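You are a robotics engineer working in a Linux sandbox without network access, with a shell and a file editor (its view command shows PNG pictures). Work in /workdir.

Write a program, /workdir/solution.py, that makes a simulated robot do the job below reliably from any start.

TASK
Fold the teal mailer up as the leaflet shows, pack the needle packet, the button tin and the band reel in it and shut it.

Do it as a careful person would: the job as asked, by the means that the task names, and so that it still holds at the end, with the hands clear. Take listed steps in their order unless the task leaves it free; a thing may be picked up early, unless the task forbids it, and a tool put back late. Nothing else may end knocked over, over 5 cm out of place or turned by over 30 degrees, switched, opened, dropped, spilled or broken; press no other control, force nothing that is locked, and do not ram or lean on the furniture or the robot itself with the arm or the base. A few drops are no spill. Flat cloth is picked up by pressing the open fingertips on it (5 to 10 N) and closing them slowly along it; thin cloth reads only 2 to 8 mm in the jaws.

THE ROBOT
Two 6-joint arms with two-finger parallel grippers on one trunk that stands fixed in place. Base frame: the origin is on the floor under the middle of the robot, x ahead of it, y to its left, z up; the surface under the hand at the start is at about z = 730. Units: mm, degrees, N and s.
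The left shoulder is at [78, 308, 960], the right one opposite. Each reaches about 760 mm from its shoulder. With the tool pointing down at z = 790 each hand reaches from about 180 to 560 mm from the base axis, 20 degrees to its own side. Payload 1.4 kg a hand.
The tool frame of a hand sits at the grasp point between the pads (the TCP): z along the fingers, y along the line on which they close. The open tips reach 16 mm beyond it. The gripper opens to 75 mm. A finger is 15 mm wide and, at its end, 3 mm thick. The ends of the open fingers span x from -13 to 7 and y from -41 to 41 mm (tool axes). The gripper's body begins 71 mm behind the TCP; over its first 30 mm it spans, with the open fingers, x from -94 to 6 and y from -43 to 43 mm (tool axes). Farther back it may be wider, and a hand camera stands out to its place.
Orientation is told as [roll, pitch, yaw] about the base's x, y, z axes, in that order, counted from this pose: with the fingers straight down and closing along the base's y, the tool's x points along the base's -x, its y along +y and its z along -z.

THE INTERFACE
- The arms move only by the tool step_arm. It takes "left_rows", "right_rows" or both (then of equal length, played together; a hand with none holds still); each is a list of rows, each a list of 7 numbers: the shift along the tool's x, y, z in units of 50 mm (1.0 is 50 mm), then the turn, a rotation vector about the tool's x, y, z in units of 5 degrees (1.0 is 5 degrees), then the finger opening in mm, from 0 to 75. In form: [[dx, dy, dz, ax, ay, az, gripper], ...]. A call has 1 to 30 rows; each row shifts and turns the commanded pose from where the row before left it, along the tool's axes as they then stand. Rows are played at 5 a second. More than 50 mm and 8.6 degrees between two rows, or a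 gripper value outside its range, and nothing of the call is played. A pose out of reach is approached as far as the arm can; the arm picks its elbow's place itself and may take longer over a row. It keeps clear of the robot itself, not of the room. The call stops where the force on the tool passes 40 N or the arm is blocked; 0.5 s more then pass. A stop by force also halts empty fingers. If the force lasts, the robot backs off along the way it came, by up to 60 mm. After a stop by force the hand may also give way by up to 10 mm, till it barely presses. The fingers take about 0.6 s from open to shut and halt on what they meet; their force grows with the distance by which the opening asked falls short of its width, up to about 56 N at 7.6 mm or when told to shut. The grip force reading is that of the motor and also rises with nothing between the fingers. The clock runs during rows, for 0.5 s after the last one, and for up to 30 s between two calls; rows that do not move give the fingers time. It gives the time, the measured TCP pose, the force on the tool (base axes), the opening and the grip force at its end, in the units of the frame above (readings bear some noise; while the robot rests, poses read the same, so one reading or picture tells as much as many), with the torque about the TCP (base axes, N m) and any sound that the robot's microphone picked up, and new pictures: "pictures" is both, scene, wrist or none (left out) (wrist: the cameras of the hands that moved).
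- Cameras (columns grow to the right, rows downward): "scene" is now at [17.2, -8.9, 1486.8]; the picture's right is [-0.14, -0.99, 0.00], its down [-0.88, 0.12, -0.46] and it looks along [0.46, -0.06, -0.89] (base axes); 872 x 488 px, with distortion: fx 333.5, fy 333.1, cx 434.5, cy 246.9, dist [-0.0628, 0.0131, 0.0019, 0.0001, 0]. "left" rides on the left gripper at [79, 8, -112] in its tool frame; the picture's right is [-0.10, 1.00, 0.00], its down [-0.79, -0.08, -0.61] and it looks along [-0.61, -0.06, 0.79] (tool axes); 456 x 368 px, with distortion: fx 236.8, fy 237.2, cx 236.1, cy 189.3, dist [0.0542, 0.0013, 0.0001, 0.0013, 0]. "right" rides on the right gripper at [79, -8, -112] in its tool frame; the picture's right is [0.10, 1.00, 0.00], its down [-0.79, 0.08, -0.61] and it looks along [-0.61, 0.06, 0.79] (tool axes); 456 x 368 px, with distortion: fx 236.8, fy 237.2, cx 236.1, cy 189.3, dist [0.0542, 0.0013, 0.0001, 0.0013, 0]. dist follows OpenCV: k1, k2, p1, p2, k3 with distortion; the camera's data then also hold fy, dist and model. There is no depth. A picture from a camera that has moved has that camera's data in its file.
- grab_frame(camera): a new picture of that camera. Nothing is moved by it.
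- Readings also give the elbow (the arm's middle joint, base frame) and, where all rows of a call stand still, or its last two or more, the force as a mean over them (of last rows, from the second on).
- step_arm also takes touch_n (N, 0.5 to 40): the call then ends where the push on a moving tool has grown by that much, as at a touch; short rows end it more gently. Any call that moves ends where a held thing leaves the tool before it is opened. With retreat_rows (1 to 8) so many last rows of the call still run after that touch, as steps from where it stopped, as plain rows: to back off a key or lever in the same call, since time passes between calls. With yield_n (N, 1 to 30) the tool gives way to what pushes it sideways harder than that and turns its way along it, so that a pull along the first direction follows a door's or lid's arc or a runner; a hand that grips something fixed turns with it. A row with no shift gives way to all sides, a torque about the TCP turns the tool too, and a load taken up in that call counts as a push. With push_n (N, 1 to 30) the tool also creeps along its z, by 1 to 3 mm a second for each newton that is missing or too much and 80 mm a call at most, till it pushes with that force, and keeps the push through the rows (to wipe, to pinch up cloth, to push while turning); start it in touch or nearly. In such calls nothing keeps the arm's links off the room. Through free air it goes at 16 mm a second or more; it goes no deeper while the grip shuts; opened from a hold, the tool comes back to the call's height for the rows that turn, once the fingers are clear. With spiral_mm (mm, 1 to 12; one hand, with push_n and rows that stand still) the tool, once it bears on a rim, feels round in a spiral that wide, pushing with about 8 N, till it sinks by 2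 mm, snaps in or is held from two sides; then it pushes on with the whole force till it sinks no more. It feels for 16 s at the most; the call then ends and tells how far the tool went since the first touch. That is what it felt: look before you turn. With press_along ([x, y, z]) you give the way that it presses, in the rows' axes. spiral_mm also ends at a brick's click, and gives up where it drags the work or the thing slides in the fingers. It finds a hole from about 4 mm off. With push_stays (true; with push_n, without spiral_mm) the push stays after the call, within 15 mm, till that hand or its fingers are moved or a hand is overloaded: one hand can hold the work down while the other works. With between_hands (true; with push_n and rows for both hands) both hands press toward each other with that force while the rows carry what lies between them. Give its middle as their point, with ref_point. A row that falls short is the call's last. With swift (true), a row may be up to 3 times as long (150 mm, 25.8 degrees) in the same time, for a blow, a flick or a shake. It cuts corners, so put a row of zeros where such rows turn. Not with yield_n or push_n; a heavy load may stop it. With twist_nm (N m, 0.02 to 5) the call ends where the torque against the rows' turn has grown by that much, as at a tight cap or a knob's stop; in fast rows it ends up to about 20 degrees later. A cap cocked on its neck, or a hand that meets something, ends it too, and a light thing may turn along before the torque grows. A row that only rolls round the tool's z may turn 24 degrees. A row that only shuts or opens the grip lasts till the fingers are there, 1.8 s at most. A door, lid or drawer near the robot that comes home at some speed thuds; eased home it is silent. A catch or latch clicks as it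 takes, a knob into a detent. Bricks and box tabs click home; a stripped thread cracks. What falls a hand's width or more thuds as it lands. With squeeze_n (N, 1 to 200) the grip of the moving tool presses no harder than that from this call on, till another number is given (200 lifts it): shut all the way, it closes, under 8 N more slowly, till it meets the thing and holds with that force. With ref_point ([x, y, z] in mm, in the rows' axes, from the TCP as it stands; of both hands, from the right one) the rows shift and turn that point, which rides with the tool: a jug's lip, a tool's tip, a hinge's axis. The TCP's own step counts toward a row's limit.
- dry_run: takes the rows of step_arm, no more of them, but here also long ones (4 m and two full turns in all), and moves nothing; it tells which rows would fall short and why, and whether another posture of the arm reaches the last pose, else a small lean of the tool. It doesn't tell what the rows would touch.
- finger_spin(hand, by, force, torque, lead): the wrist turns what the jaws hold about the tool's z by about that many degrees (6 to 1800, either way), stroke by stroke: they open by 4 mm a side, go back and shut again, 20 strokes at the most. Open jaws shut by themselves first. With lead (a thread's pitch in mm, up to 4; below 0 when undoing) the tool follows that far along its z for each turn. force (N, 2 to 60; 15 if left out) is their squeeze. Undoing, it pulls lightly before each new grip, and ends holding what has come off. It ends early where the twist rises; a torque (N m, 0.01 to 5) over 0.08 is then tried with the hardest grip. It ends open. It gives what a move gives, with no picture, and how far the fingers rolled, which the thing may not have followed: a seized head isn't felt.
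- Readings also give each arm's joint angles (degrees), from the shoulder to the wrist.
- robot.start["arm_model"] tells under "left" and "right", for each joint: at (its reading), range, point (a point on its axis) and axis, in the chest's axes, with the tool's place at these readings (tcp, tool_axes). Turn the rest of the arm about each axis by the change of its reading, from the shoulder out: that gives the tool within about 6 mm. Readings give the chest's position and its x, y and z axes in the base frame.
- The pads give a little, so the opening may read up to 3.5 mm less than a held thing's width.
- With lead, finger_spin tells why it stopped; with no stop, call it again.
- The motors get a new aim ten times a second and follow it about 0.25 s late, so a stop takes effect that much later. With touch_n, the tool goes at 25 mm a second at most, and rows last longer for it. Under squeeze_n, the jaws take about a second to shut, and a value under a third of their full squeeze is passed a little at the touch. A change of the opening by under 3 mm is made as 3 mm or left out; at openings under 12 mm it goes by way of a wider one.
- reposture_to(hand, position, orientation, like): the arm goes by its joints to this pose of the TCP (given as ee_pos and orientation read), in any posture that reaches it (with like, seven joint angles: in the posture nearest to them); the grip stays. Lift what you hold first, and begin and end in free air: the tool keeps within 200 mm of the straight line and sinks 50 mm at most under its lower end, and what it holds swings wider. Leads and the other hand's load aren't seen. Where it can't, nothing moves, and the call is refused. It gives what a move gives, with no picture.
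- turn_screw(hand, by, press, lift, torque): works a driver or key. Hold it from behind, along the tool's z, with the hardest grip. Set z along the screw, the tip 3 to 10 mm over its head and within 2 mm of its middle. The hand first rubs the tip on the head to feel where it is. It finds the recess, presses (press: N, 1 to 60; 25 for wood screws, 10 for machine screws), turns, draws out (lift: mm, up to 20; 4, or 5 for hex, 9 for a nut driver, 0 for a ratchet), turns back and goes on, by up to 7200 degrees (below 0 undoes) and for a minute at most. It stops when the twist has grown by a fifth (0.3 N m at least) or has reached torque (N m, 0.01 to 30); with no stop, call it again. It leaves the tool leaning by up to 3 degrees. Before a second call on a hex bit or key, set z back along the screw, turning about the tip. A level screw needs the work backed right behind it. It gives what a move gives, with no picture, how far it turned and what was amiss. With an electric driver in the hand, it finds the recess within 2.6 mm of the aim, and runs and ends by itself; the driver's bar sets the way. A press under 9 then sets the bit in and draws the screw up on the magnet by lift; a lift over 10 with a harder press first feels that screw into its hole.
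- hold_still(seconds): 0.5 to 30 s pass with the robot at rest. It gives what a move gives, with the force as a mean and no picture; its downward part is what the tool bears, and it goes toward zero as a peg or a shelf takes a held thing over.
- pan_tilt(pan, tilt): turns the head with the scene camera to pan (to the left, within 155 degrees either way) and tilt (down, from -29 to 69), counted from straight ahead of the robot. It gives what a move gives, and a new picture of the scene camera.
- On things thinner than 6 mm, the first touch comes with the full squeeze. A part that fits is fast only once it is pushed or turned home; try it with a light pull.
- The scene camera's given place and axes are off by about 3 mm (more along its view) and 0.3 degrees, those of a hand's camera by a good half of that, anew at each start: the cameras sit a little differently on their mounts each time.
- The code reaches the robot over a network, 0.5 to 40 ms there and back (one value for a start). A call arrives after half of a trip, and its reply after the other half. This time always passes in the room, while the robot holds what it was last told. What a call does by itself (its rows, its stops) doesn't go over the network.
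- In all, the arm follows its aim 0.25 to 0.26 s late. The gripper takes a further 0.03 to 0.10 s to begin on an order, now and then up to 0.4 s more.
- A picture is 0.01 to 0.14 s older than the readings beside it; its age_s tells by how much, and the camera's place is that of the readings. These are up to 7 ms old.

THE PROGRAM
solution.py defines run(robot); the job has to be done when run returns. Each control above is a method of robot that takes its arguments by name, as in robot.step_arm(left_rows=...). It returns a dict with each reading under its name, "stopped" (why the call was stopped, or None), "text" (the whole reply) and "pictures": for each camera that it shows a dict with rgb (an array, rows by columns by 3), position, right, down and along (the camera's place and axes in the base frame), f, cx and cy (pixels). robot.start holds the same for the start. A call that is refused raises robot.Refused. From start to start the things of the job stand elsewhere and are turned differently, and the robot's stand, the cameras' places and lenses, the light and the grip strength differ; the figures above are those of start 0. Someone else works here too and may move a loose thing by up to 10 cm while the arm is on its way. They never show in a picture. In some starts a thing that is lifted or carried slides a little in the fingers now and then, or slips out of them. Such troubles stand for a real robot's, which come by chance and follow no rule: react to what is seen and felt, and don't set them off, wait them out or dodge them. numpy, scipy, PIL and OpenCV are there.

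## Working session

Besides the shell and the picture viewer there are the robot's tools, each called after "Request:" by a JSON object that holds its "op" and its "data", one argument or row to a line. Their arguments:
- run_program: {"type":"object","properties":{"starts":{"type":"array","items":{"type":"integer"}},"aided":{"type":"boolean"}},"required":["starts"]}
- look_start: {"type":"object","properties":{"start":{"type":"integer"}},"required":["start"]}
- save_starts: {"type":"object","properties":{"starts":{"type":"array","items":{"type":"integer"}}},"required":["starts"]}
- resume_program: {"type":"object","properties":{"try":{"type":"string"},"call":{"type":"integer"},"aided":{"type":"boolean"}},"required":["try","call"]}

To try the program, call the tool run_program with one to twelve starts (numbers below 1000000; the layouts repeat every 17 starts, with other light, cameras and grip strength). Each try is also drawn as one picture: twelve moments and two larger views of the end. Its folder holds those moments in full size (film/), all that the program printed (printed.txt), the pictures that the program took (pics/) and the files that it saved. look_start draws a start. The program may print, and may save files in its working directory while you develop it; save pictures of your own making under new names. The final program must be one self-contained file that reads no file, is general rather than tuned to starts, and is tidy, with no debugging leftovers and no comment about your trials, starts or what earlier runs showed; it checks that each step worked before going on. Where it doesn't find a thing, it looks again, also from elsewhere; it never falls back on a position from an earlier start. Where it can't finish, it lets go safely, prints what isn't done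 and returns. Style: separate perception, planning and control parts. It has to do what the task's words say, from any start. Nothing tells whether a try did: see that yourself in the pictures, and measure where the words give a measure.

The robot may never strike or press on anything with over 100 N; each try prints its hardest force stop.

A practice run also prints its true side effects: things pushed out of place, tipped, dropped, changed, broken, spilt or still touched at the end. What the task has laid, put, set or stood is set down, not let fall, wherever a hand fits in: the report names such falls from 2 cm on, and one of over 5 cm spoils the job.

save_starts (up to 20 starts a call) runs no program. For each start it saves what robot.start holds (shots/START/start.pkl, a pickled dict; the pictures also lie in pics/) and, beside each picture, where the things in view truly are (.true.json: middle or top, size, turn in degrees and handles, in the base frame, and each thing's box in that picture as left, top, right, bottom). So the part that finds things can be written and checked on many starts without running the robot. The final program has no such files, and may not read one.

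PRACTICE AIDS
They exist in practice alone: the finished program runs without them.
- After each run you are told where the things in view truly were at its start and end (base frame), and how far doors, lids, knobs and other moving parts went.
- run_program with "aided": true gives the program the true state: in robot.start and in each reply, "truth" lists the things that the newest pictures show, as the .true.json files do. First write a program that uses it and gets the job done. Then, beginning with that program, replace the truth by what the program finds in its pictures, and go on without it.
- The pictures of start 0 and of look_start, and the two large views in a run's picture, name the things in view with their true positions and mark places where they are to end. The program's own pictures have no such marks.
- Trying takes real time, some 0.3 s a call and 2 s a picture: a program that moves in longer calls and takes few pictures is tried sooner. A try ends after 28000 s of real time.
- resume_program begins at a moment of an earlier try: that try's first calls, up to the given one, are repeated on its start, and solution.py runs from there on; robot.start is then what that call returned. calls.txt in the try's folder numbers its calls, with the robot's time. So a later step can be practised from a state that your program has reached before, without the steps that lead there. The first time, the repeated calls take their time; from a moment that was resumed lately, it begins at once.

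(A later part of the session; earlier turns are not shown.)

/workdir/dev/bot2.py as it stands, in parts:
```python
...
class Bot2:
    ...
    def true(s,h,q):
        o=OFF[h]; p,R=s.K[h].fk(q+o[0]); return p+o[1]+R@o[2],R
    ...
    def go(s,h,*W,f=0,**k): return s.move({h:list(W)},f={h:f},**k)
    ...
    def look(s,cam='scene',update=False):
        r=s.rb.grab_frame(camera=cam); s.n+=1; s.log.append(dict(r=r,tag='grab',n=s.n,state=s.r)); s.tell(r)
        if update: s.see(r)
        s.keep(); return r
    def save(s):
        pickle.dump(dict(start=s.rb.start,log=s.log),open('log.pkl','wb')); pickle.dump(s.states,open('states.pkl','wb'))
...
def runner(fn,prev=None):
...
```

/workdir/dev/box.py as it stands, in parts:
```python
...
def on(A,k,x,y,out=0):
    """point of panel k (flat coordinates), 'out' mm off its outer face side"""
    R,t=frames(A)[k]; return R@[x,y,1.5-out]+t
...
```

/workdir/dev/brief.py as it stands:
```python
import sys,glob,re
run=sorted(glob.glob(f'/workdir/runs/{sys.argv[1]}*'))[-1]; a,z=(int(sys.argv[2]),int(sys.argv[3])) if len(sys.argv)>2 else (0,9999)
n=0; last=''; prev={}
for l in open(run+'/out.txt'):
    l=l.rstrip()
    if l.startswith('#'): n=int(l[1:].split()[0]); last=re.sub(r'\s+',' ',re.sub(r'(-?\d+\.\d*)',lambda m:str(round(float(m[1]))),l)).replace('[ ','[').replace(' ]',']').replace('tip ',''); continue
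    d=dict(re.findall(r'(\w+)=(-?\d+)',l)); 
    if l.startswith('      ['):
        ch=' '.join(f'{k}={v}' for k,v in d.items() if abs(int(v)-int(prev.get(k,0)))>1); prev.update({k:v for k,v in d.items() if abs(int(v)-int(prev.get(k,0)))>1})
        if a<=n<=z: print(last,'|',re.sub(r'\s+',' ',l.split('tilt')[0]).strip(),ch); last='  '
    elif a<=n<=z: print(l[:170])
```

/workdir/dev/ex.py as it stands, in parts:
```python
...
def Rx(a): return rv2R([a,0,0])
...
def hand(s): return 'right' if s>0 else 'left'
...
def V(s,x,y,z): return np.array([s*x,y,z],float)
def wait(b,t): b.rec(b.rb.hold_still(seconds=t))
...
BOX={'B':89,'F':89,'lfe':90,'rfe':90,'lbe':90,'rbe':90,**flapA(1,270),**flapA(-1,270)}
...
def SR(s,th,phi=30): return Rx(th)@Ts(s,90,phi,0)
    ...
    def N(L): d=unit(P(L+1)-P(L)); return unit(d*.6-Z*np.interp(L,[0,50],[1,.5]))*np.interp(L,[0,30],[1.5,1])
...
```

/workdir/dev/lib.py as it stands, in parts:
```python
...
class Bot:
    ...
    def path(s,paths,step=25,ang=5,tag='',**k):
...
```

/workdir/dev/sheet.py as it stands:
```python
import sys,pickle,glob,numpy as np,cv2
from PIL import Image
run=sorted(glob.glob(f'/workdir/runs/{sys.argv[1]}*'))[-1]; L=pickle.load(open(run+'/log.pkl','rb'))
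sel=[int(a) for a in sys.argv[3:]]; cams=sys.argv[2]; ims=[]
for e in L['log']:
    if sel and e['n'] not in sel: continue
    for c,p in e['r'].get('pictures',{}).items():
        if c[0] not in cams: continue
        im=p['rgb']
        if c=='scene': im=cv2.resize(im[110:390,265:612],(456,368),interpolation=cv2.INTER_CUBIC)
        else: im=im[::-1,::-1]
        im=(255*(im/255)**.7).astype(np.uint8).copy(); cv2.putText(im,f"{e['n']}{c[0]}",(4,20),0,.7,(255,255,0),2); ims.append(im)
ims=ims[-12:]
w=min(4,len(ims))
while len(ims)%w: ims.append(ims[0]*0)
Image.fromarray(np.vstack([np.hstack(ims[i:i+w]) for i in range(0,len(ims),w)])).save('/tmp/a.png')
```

View /tmp/a.png

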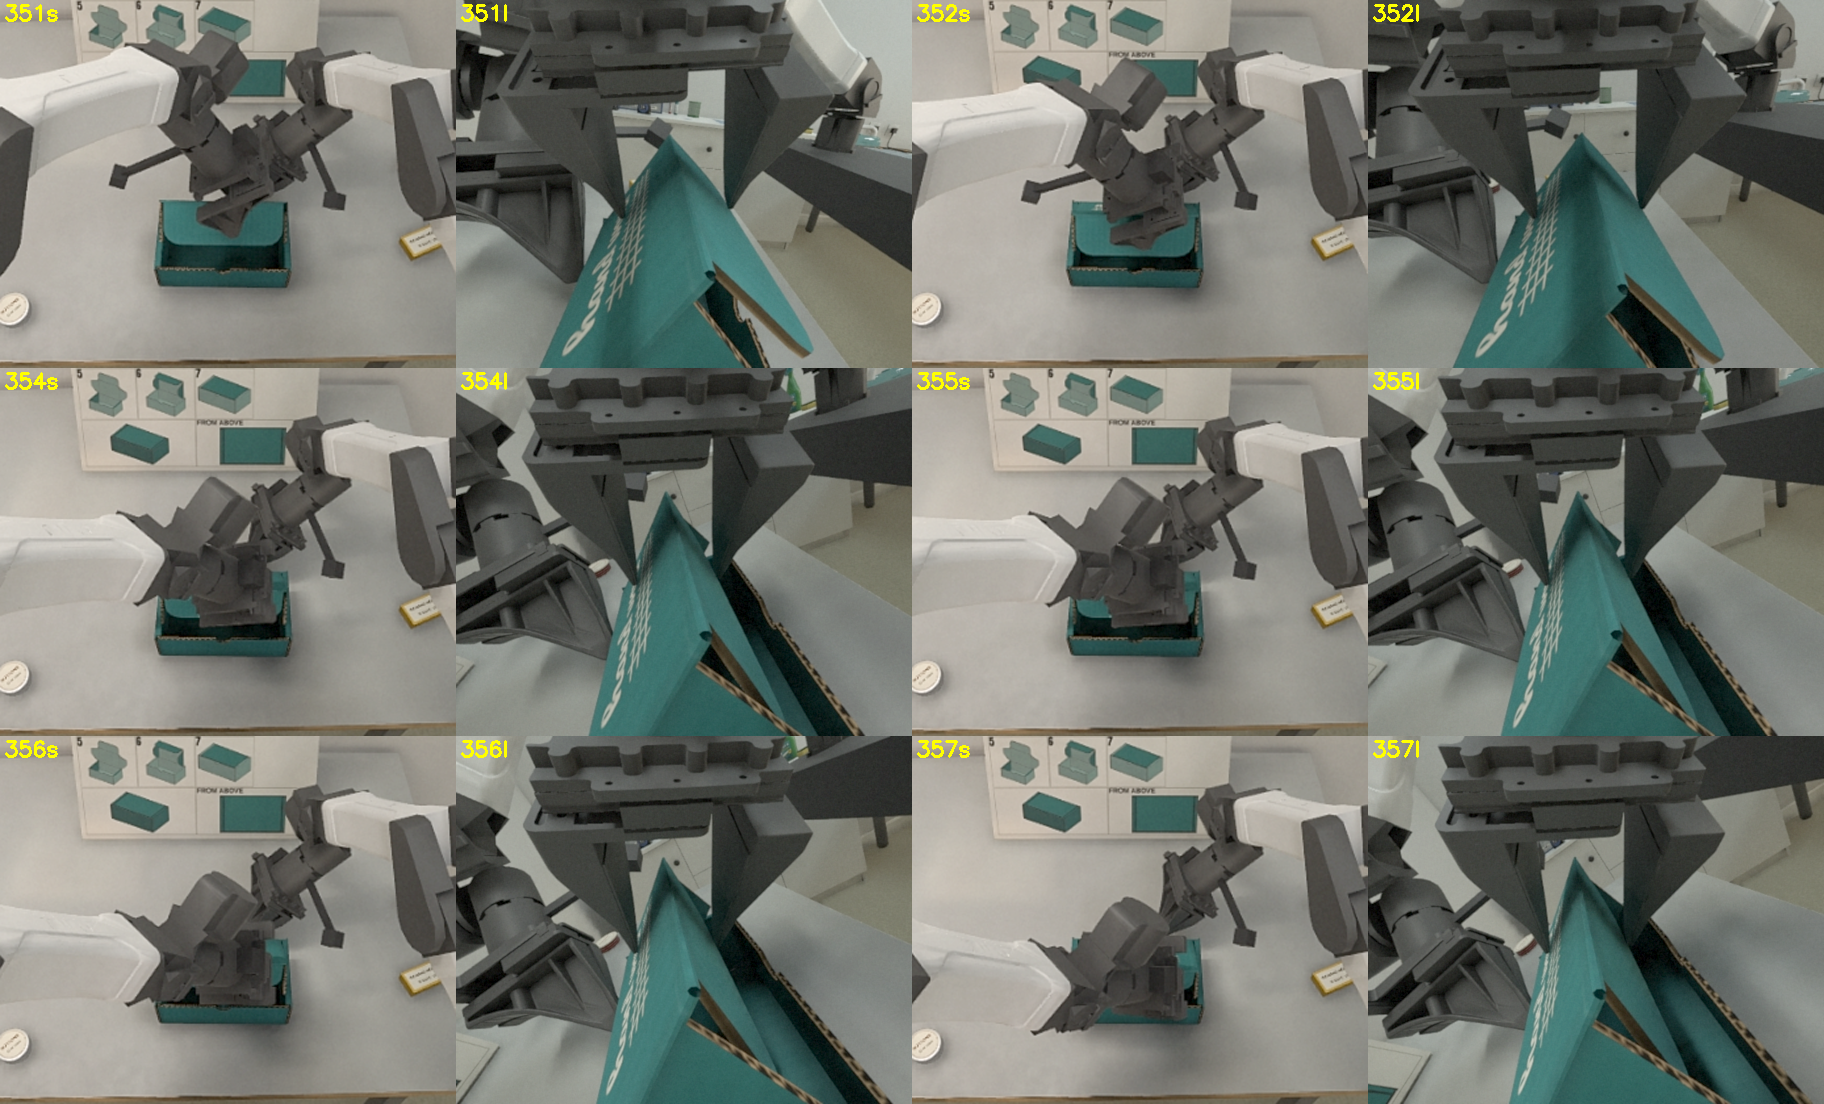

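```bash
cd /workdir; cat >> dev/ex.py <<'EOF'
def shut3(b,s,x=-15):
    h,o=hand(s),hand(-s); A0=dict(b.A); f=int(np.sign(SR(s,0)[1,1]))
    P=lambda L,r:on({**A0,'Lid':L},'Lid',s*x,221.5-r,1.5); N=lambda L:Rx(L)@-Y
    b.go(o,(V(-s,25,75,45),None,None,Z*0),(V(-s,135,80,55),),A=None)
    b.go(h,(P(60,52),SR(s,33),47,-Z*2),(P(68,50),SR(s,36),47,-Z*2),f=f,pic='both',A=None,adapt=.6)
    b.go(h,(P(68,48),SR(s,15),54,N(68)*3),f=f,pic='both',A=None,keep=1)
    b.go(h,(P(72,45),SR(s,0),75,N(72)*4),f=f,pic='both',A=None,keep=1)
    b.go(h,(P(82,40),SR(s,0),75,N(82)*5),f=f,pic='both',A=None)
    b.go(h,(P(90,35),SR(s,-8),75,N(90)*10),f=f,pic='both',A=None)
    b.go(h,(None,None,None,Z*0),(P(90,35)+Z*40,),f=f,pic='both',A=None); wait(b,10); b.look()
EOF
cat > solution.py <<'EOF'
import sys; sys.path.insert(0,'/workdir/dev')
from ex import *
def main(b):
    b.A={**BOX,'Tk':62,'lw':90,'rw':90}
    shut3(b,-1)
    b.go('left',(V(-1,200,0,170),),pic='both',A=None)
run=runner(main,('064_start14',357))
EOF
python3 dev/stub.py 064:357 2>&1 | grep -v '^   u' | tail -20
```

```text
last #367 l tip [-195.8    7.9  174.2] err [4.2 7.9 4.2] F [-0.8 -1.  -4.1] o 75.0
```

Request:
{"op": "resume_program", "data": {
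  "try": "064_start14",
  "call": 357,
  "aided": true
}}

```text
start 14: the program ran to its end; ended at 679 s after 10 calls; force stops 0; side effects: none; picture: runs/065_start14/film.png
truly, at the start (base frame, mm): teal mailer middle [373.0, -12.0, 731.0], turned -94.0 degrees; needle packet middle [395.0, -305.0, 738.0], turned -67.0 degrees; teal mailer inside top [377.0, -13.0, 733.0], turned -94.0 degrees; button tin middle [302.0, 300.0, 738.0], turned -44.0 degrees; band reel middle [483.0, -226.0, 738.0], turned -127.0 degrees; teal mailer left front ear middle [298.0, 108.0, 731.0], turned to -0.0 degrees (shut 90.0, open 0.0); teal mailer left outer wall middle [382.0, 112.0, 731.0], turned to -0.0 degrees (shut 90.0, open 0.0); teal mailer front wall middle [288.0, -6.0, 731.0], turned to 0.0 degrees (shut 90.0, open 0.0); teal mailer left wall top middle [385.0, 147.0, 731.0], turned to 0.0 degrees (shut 90.0, open 0.0); teal mailer left inner wall middle [388.0, 181.0, 731.0], turned to 0.0 degrees (shut 90.0, open 0.0); teal mailer left back ear middle [465.0, 95.0, 731.0], turned to 0.0 degrees (shut 90.0, open 0.0); teal mailer back wall middle [458.0, -19.0, 731.0], turned to -0.0 degrees (shut 90.0, open 0.0); teal mailer right front ear middle [280.0, -119.0, 731.0], turned to -0.0 degrees (shut 90.0, open 0.0); teal mailer right outer wall middle [363.0, -137.0, 731.0], turned to -0.0 degrees (shut 90.0, open 0.0); teal mailer left lid wing middle [550.0, 79.0, 731.0], turned to 0.0 degrees (shut 90.0, open 0.0); teal mailer lid middle [542.0, -26.0, 731.0], turned to -0.0 degrees (shut 90.0, open 0.0)
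truly, at the end (base frame, mm): needle packet middle [403.0, -317.0, 738.0], turned -67.0 degrees; button tin middle [302.0, 300.0, 738.0], turned -44.0 degrees; band reel middle [544.0, -326.0, 738.0], turned -123.0 degrees; teal mailer right wall top middle [359.0, -93.0, 795.0], turned to 81.0 degrees (shut 90.0, open 0.0); teal mailer right outer wall middle [359.0, -97.0, 763.0], turned to 89.6 degrees (shut 90.0, open 0.0); teal mailer right inner wall middle [360.0, -89.0, 765.0], turned to 98.3 degrees (shut 90.0, open 0.0); teal mailer back wall middle [416.0, -5.0, 763.0], turned to 91.1 degrees (shut 90.0, open 0.0); teal mailer left wall top middle [366.0, 87.0, 795.0], turned to 81.8 degrees (shut 90.0, open 0.0); teal mailer lid middle [363.0, -3.0, 792.0], turned to 91.4 degrees (shut 90.0, open 0.0); teal mailer left outer wall middle [366.0, 90.0, 763.0], turned to 89.6 degrees (shut 90.0, open 0.0); teal mailer left inner wall middle [366.0, 83.0, 765.0], turned to 97.5 degrees (shut 90.0, open 0.0); teal mailer front wall middle [309.0, -1.0, 763.0], turned to 89.3 degrees (shut 90.0, open 0.0); mailer leaflet middle [788.0, 38.0, 863.0], turned -91.0 degrees; wing nut middle [385.0, 616.0, 739.0], turned 16.0 degrees
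truly, parts that move: teal mailer left front ear turns from 90 (shut) to 0 (open) degrees: -0 at the start, -0 to -0 on the way, -0 at the end; teal mailer left outer wall turns from 90 (shut) to 0 (open) degrees: -0 at the start, -0 to 89.6 on the way, 89.6 at the end; teal mailer front wall turns from 90 (shut) to 0 (open) degrees: 0 at the start, 0 to 89.7 on the way, 89.3 at the end; teal mailer left wall top turns from 90 (shut) to 0 (open) degrees: 0 at the start, 0 to 81.8 on the way, 81.8 at the end; teal mailer left inner wall turns from 90 (shut) to 0 (open) degrees: 0 at the start, 0 to 97.5 on the way, 97.5 at the end; teal mailer left back ear turns from 90 (shut) to 0 (open) degrees: 0 at the start, 0 to 89.5 on the way, 89.5 at the end; teal mailer back wall turns from 90 (shut) to 0 (open) degrees: -0 at the start, -0 to 91.2 on the way, 91.1 at the end; teal mailer right front ear turns from 90 (shut) to 0 (open) degrees: -0 at the start, -0 to 89.5 on the way, 89.5 at the end
```

```bash
cd /workdir; python3 dev/brief.py 065 ; python3 dev/sheet.py 065 sl 359 360 361 362 363 367
```

```text
#359 l [18 -1 84] err [2 -7 -3] F [-1 -2 0] o 48 | [2. 0. 1.] -1.0 B=91 F=90 li=98 lw=89 lt=82 Lid=70 rfe=90 ri=98 rw=89 ro=90 rt=81 Tk=123
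       B=91 F=89 li=98 lw=89 lo=90 lt=82 Lid=77 ri=98 rw=89 ro=90 rt=81 Tk=100
       B=91 F=89 li=98 lo=90 lt=82 Lid=87 ri=98 rw=89 ro=90 rt=81 Tk=93
       B=91 F=89 li=98 lo=90 lt=82 Lid=91 ri=98 rw=89 ro=90 rt=81 Tk=88
       B=91 F=89 li=98 lo=90 lt=82 Lid=91 ri=98 rw=89 ro=90 rt=81 Tk=88
       B=91 F=89 li=98 lo=90 lt=82 Lid=91 ri=98 rw=89 ro=90 rt=81 Tk=88
       B=91 F=89 li=98 lo=90 lt=82 Lid=91 ri=98 rw=89 ro=90 rt=81 Tk=88
       B=91 F=89 li=98 lo=90 lt=82 Lid=91 ri=98 rw=89 ro=90 rt=81
```

View /tmp/a.png

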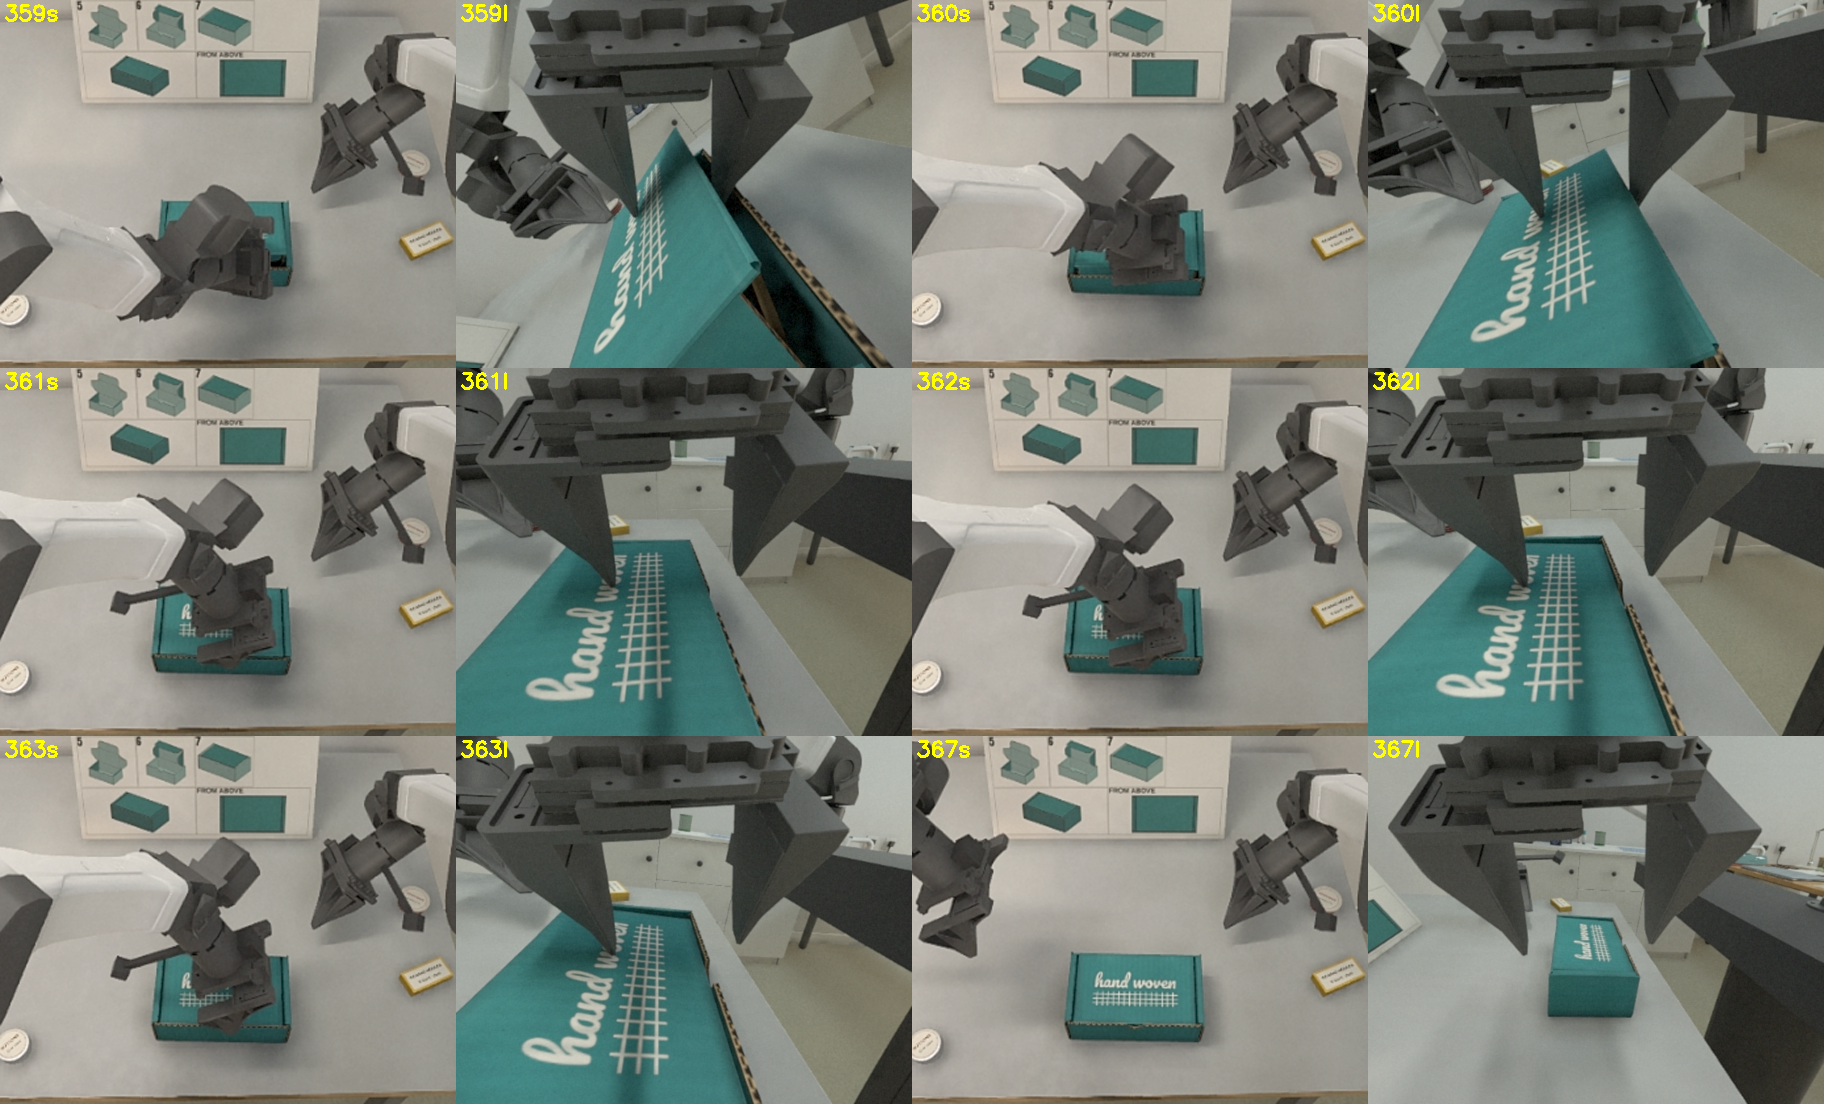

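```bash
cd /workdir; cat dev/fit1.py; python3 - <<'EOF'
import json,pickle,numpy as np,cv2
from PIL import Image
ims=[]
S=set()
for i in range(17):
    st=pickle.load(open(f'shots/{i}/start.pkl','rb')); T=json.load(open(f'shots/{i}/pics/000_scene.true.json'))['things']
    for t in T:
        if t['name'] in('teal mailer','needle packet','button tin','band reel'): S.add((t['name'],tuple(t.get('size',())),t['centre'][2]))
    im=st['pictures']['scene']['rgb'][:400,130:740].copy(); cv2.putText(im,str(i),(5,25),0,.9,(255,0,0),2); ims.append(cv2.resize(im,None,fx=.75,fy=.75,interpolation=cv2.INTER_AREA))
print(sorted(S)); print(st.keys(), st['pictures']['scene'].keys())
ims+=[ims[0]*0]*3
Image.fromarray(np.vstack([np.hstack(ims[i:i+4]) for i in range(0,20,4)])).save('/tmp/a.png')
EOF
```

```text
import sys; sys.path.insert(0,'/workdir/dev')
from fit0 import *
out=pickle.load(open('/tmp/fit0.pkl','rb'))
P,N,I=samples(outl.OUT,3)
SL=[np.array([(sx*83,y0),(sx*89,y0),(sx*89,y0+22.5),(sx*83,y0+22.5)]) for sx in(1,-1) for y0 in(17,-39.5)]
for s in SL:
    if s[0,0]>0: s=s[::-1]
    a,b,_=samples(s,3); P=np.r_[P,a];N=np.r_[N,b]
def gtorque(K,q):
    p,R,Pt,A=K.chain(q); ms=[(1.3,(Pt[1]+Pt[2])/2,1),(1.0,(Pt[2]+Pt[3])/2,2),(.45,Pt[3],3),(.4,Pt[4],4),(.75,Pt[5]+R[:,2]*50,5)]
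    return np.array([sum(np.cross(c-Pt[j],[0,0,-9.81*m])@A[j] for m,c,l in ms if l>=j)/1000 for j in range(6)])
for (run,h),(R,M,c,st) in out.items():
    K=Kin(st,h); D=[]
    for r in R:
        x,ok,v,n,res,sd=fit(r['p'],r['mask'],P@M.T+c,N@M.T,r['tcp'],r['x'],(3,2,2))
        if ok.sum()<80: continue
        q=np.array(r['r'][h+'_joint angles'])[J]; qc,_=K.ik(*r['cmd'][h],q)
        g=np.abs(res)<1.2
        D.append(dict(p=r['p'],tcp=r['tcp'],P=(P@M.T+c)[ok][g],v=v[ok][g],n=n[ok][g],q=q,lag=qc-q,Jm=K.jac(q),R=K.fk(q)[1],tau=gtorque(K,q),x=x,sd=sd))
    def pred(d,y,mode):
        dq=y[:6].copy()
        if 'g' in mode: dq+=y[15:21]*d['tau']
        if 'b' in mode: dq-=y[21:27]*np.tanh(d['lag']/.15)
        if 's' in mode: dq+=y[27:33]*np.tanh(d['tau']/.15)
        x=d['Jm']@dq; x[:3]+=d['R']@y[6:9]+y[12:15]; x[3:]+=d['R']@y[9:12]
        return x
    for mode in['','g','b','s','gbs']:
        def f(y): return np.concatenate([((proj(moved(d['p'],pred(d,y,mode),d['tcp']),d['P'])-d['v'])*d['n']).sum(1) for d in D]+[y[:6]/1,y[6:9]/1,y[9:12]/.3,y[12:15]/1,y[15:]/.3])
        o=least_squares(f,np.zeros(33)); y=o.x
        E=np.array([pred(d,y,mode)-d['x'] for d in D if d['sd'][:3].max()<1.6])
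        np.set_printoptions(precision=2)
        print(run,h,mode.ljust(3),'rms',round(np.sqrt(np.mean(o.fun**2)),3),'tcp err',E.std(0),'\n     off',y[:6],'cam',y[6:12],'base',y[12:15],*( ['\n     g',y[15:21],'b',y[21:27],'s',y[27:]] if mode=='gbs' else []))
    print('   lag abs',np.abs([d['lag'] for d in D]).mean(0),'mean',np.mean([d['lag'] for d in D],0),'tau',np.mean([d['tau'] for d in D],0))
[('band reel', (52.0, 52.0, 16.0), 738.0), ('button tin', (50.0, 50.0, 16.0), 738.0), ('needle packet', (75.0, 36.0, 16.0), 738.0), ('teal mailer', (186.0, 108.0, 3.0), 731.0)]
dict_keys(['stopped', 'text', 'time', 'left_ee_pos', 'left_orientation', 'left_wrist_force', 'left_moment', 'left_opening', 'left_grasp_force', 'left_joint angles', 'left_elbow', 'right_ee_pos', 'right_orientation', 'right_wrist_force', 'right_moment', 'right_opening', 'right_grasp_force', 'right_joint angles', 'right_elbow', 'chest position', 'chest axes', 'head pan, tilt', 'pictures', 'arm_model']) dict_keys(['position', 'right', 'down', 'along', 'f', 'cx', 'cy', 'fy', 'dist', 'model', 'age_s', 'rgb'])
```

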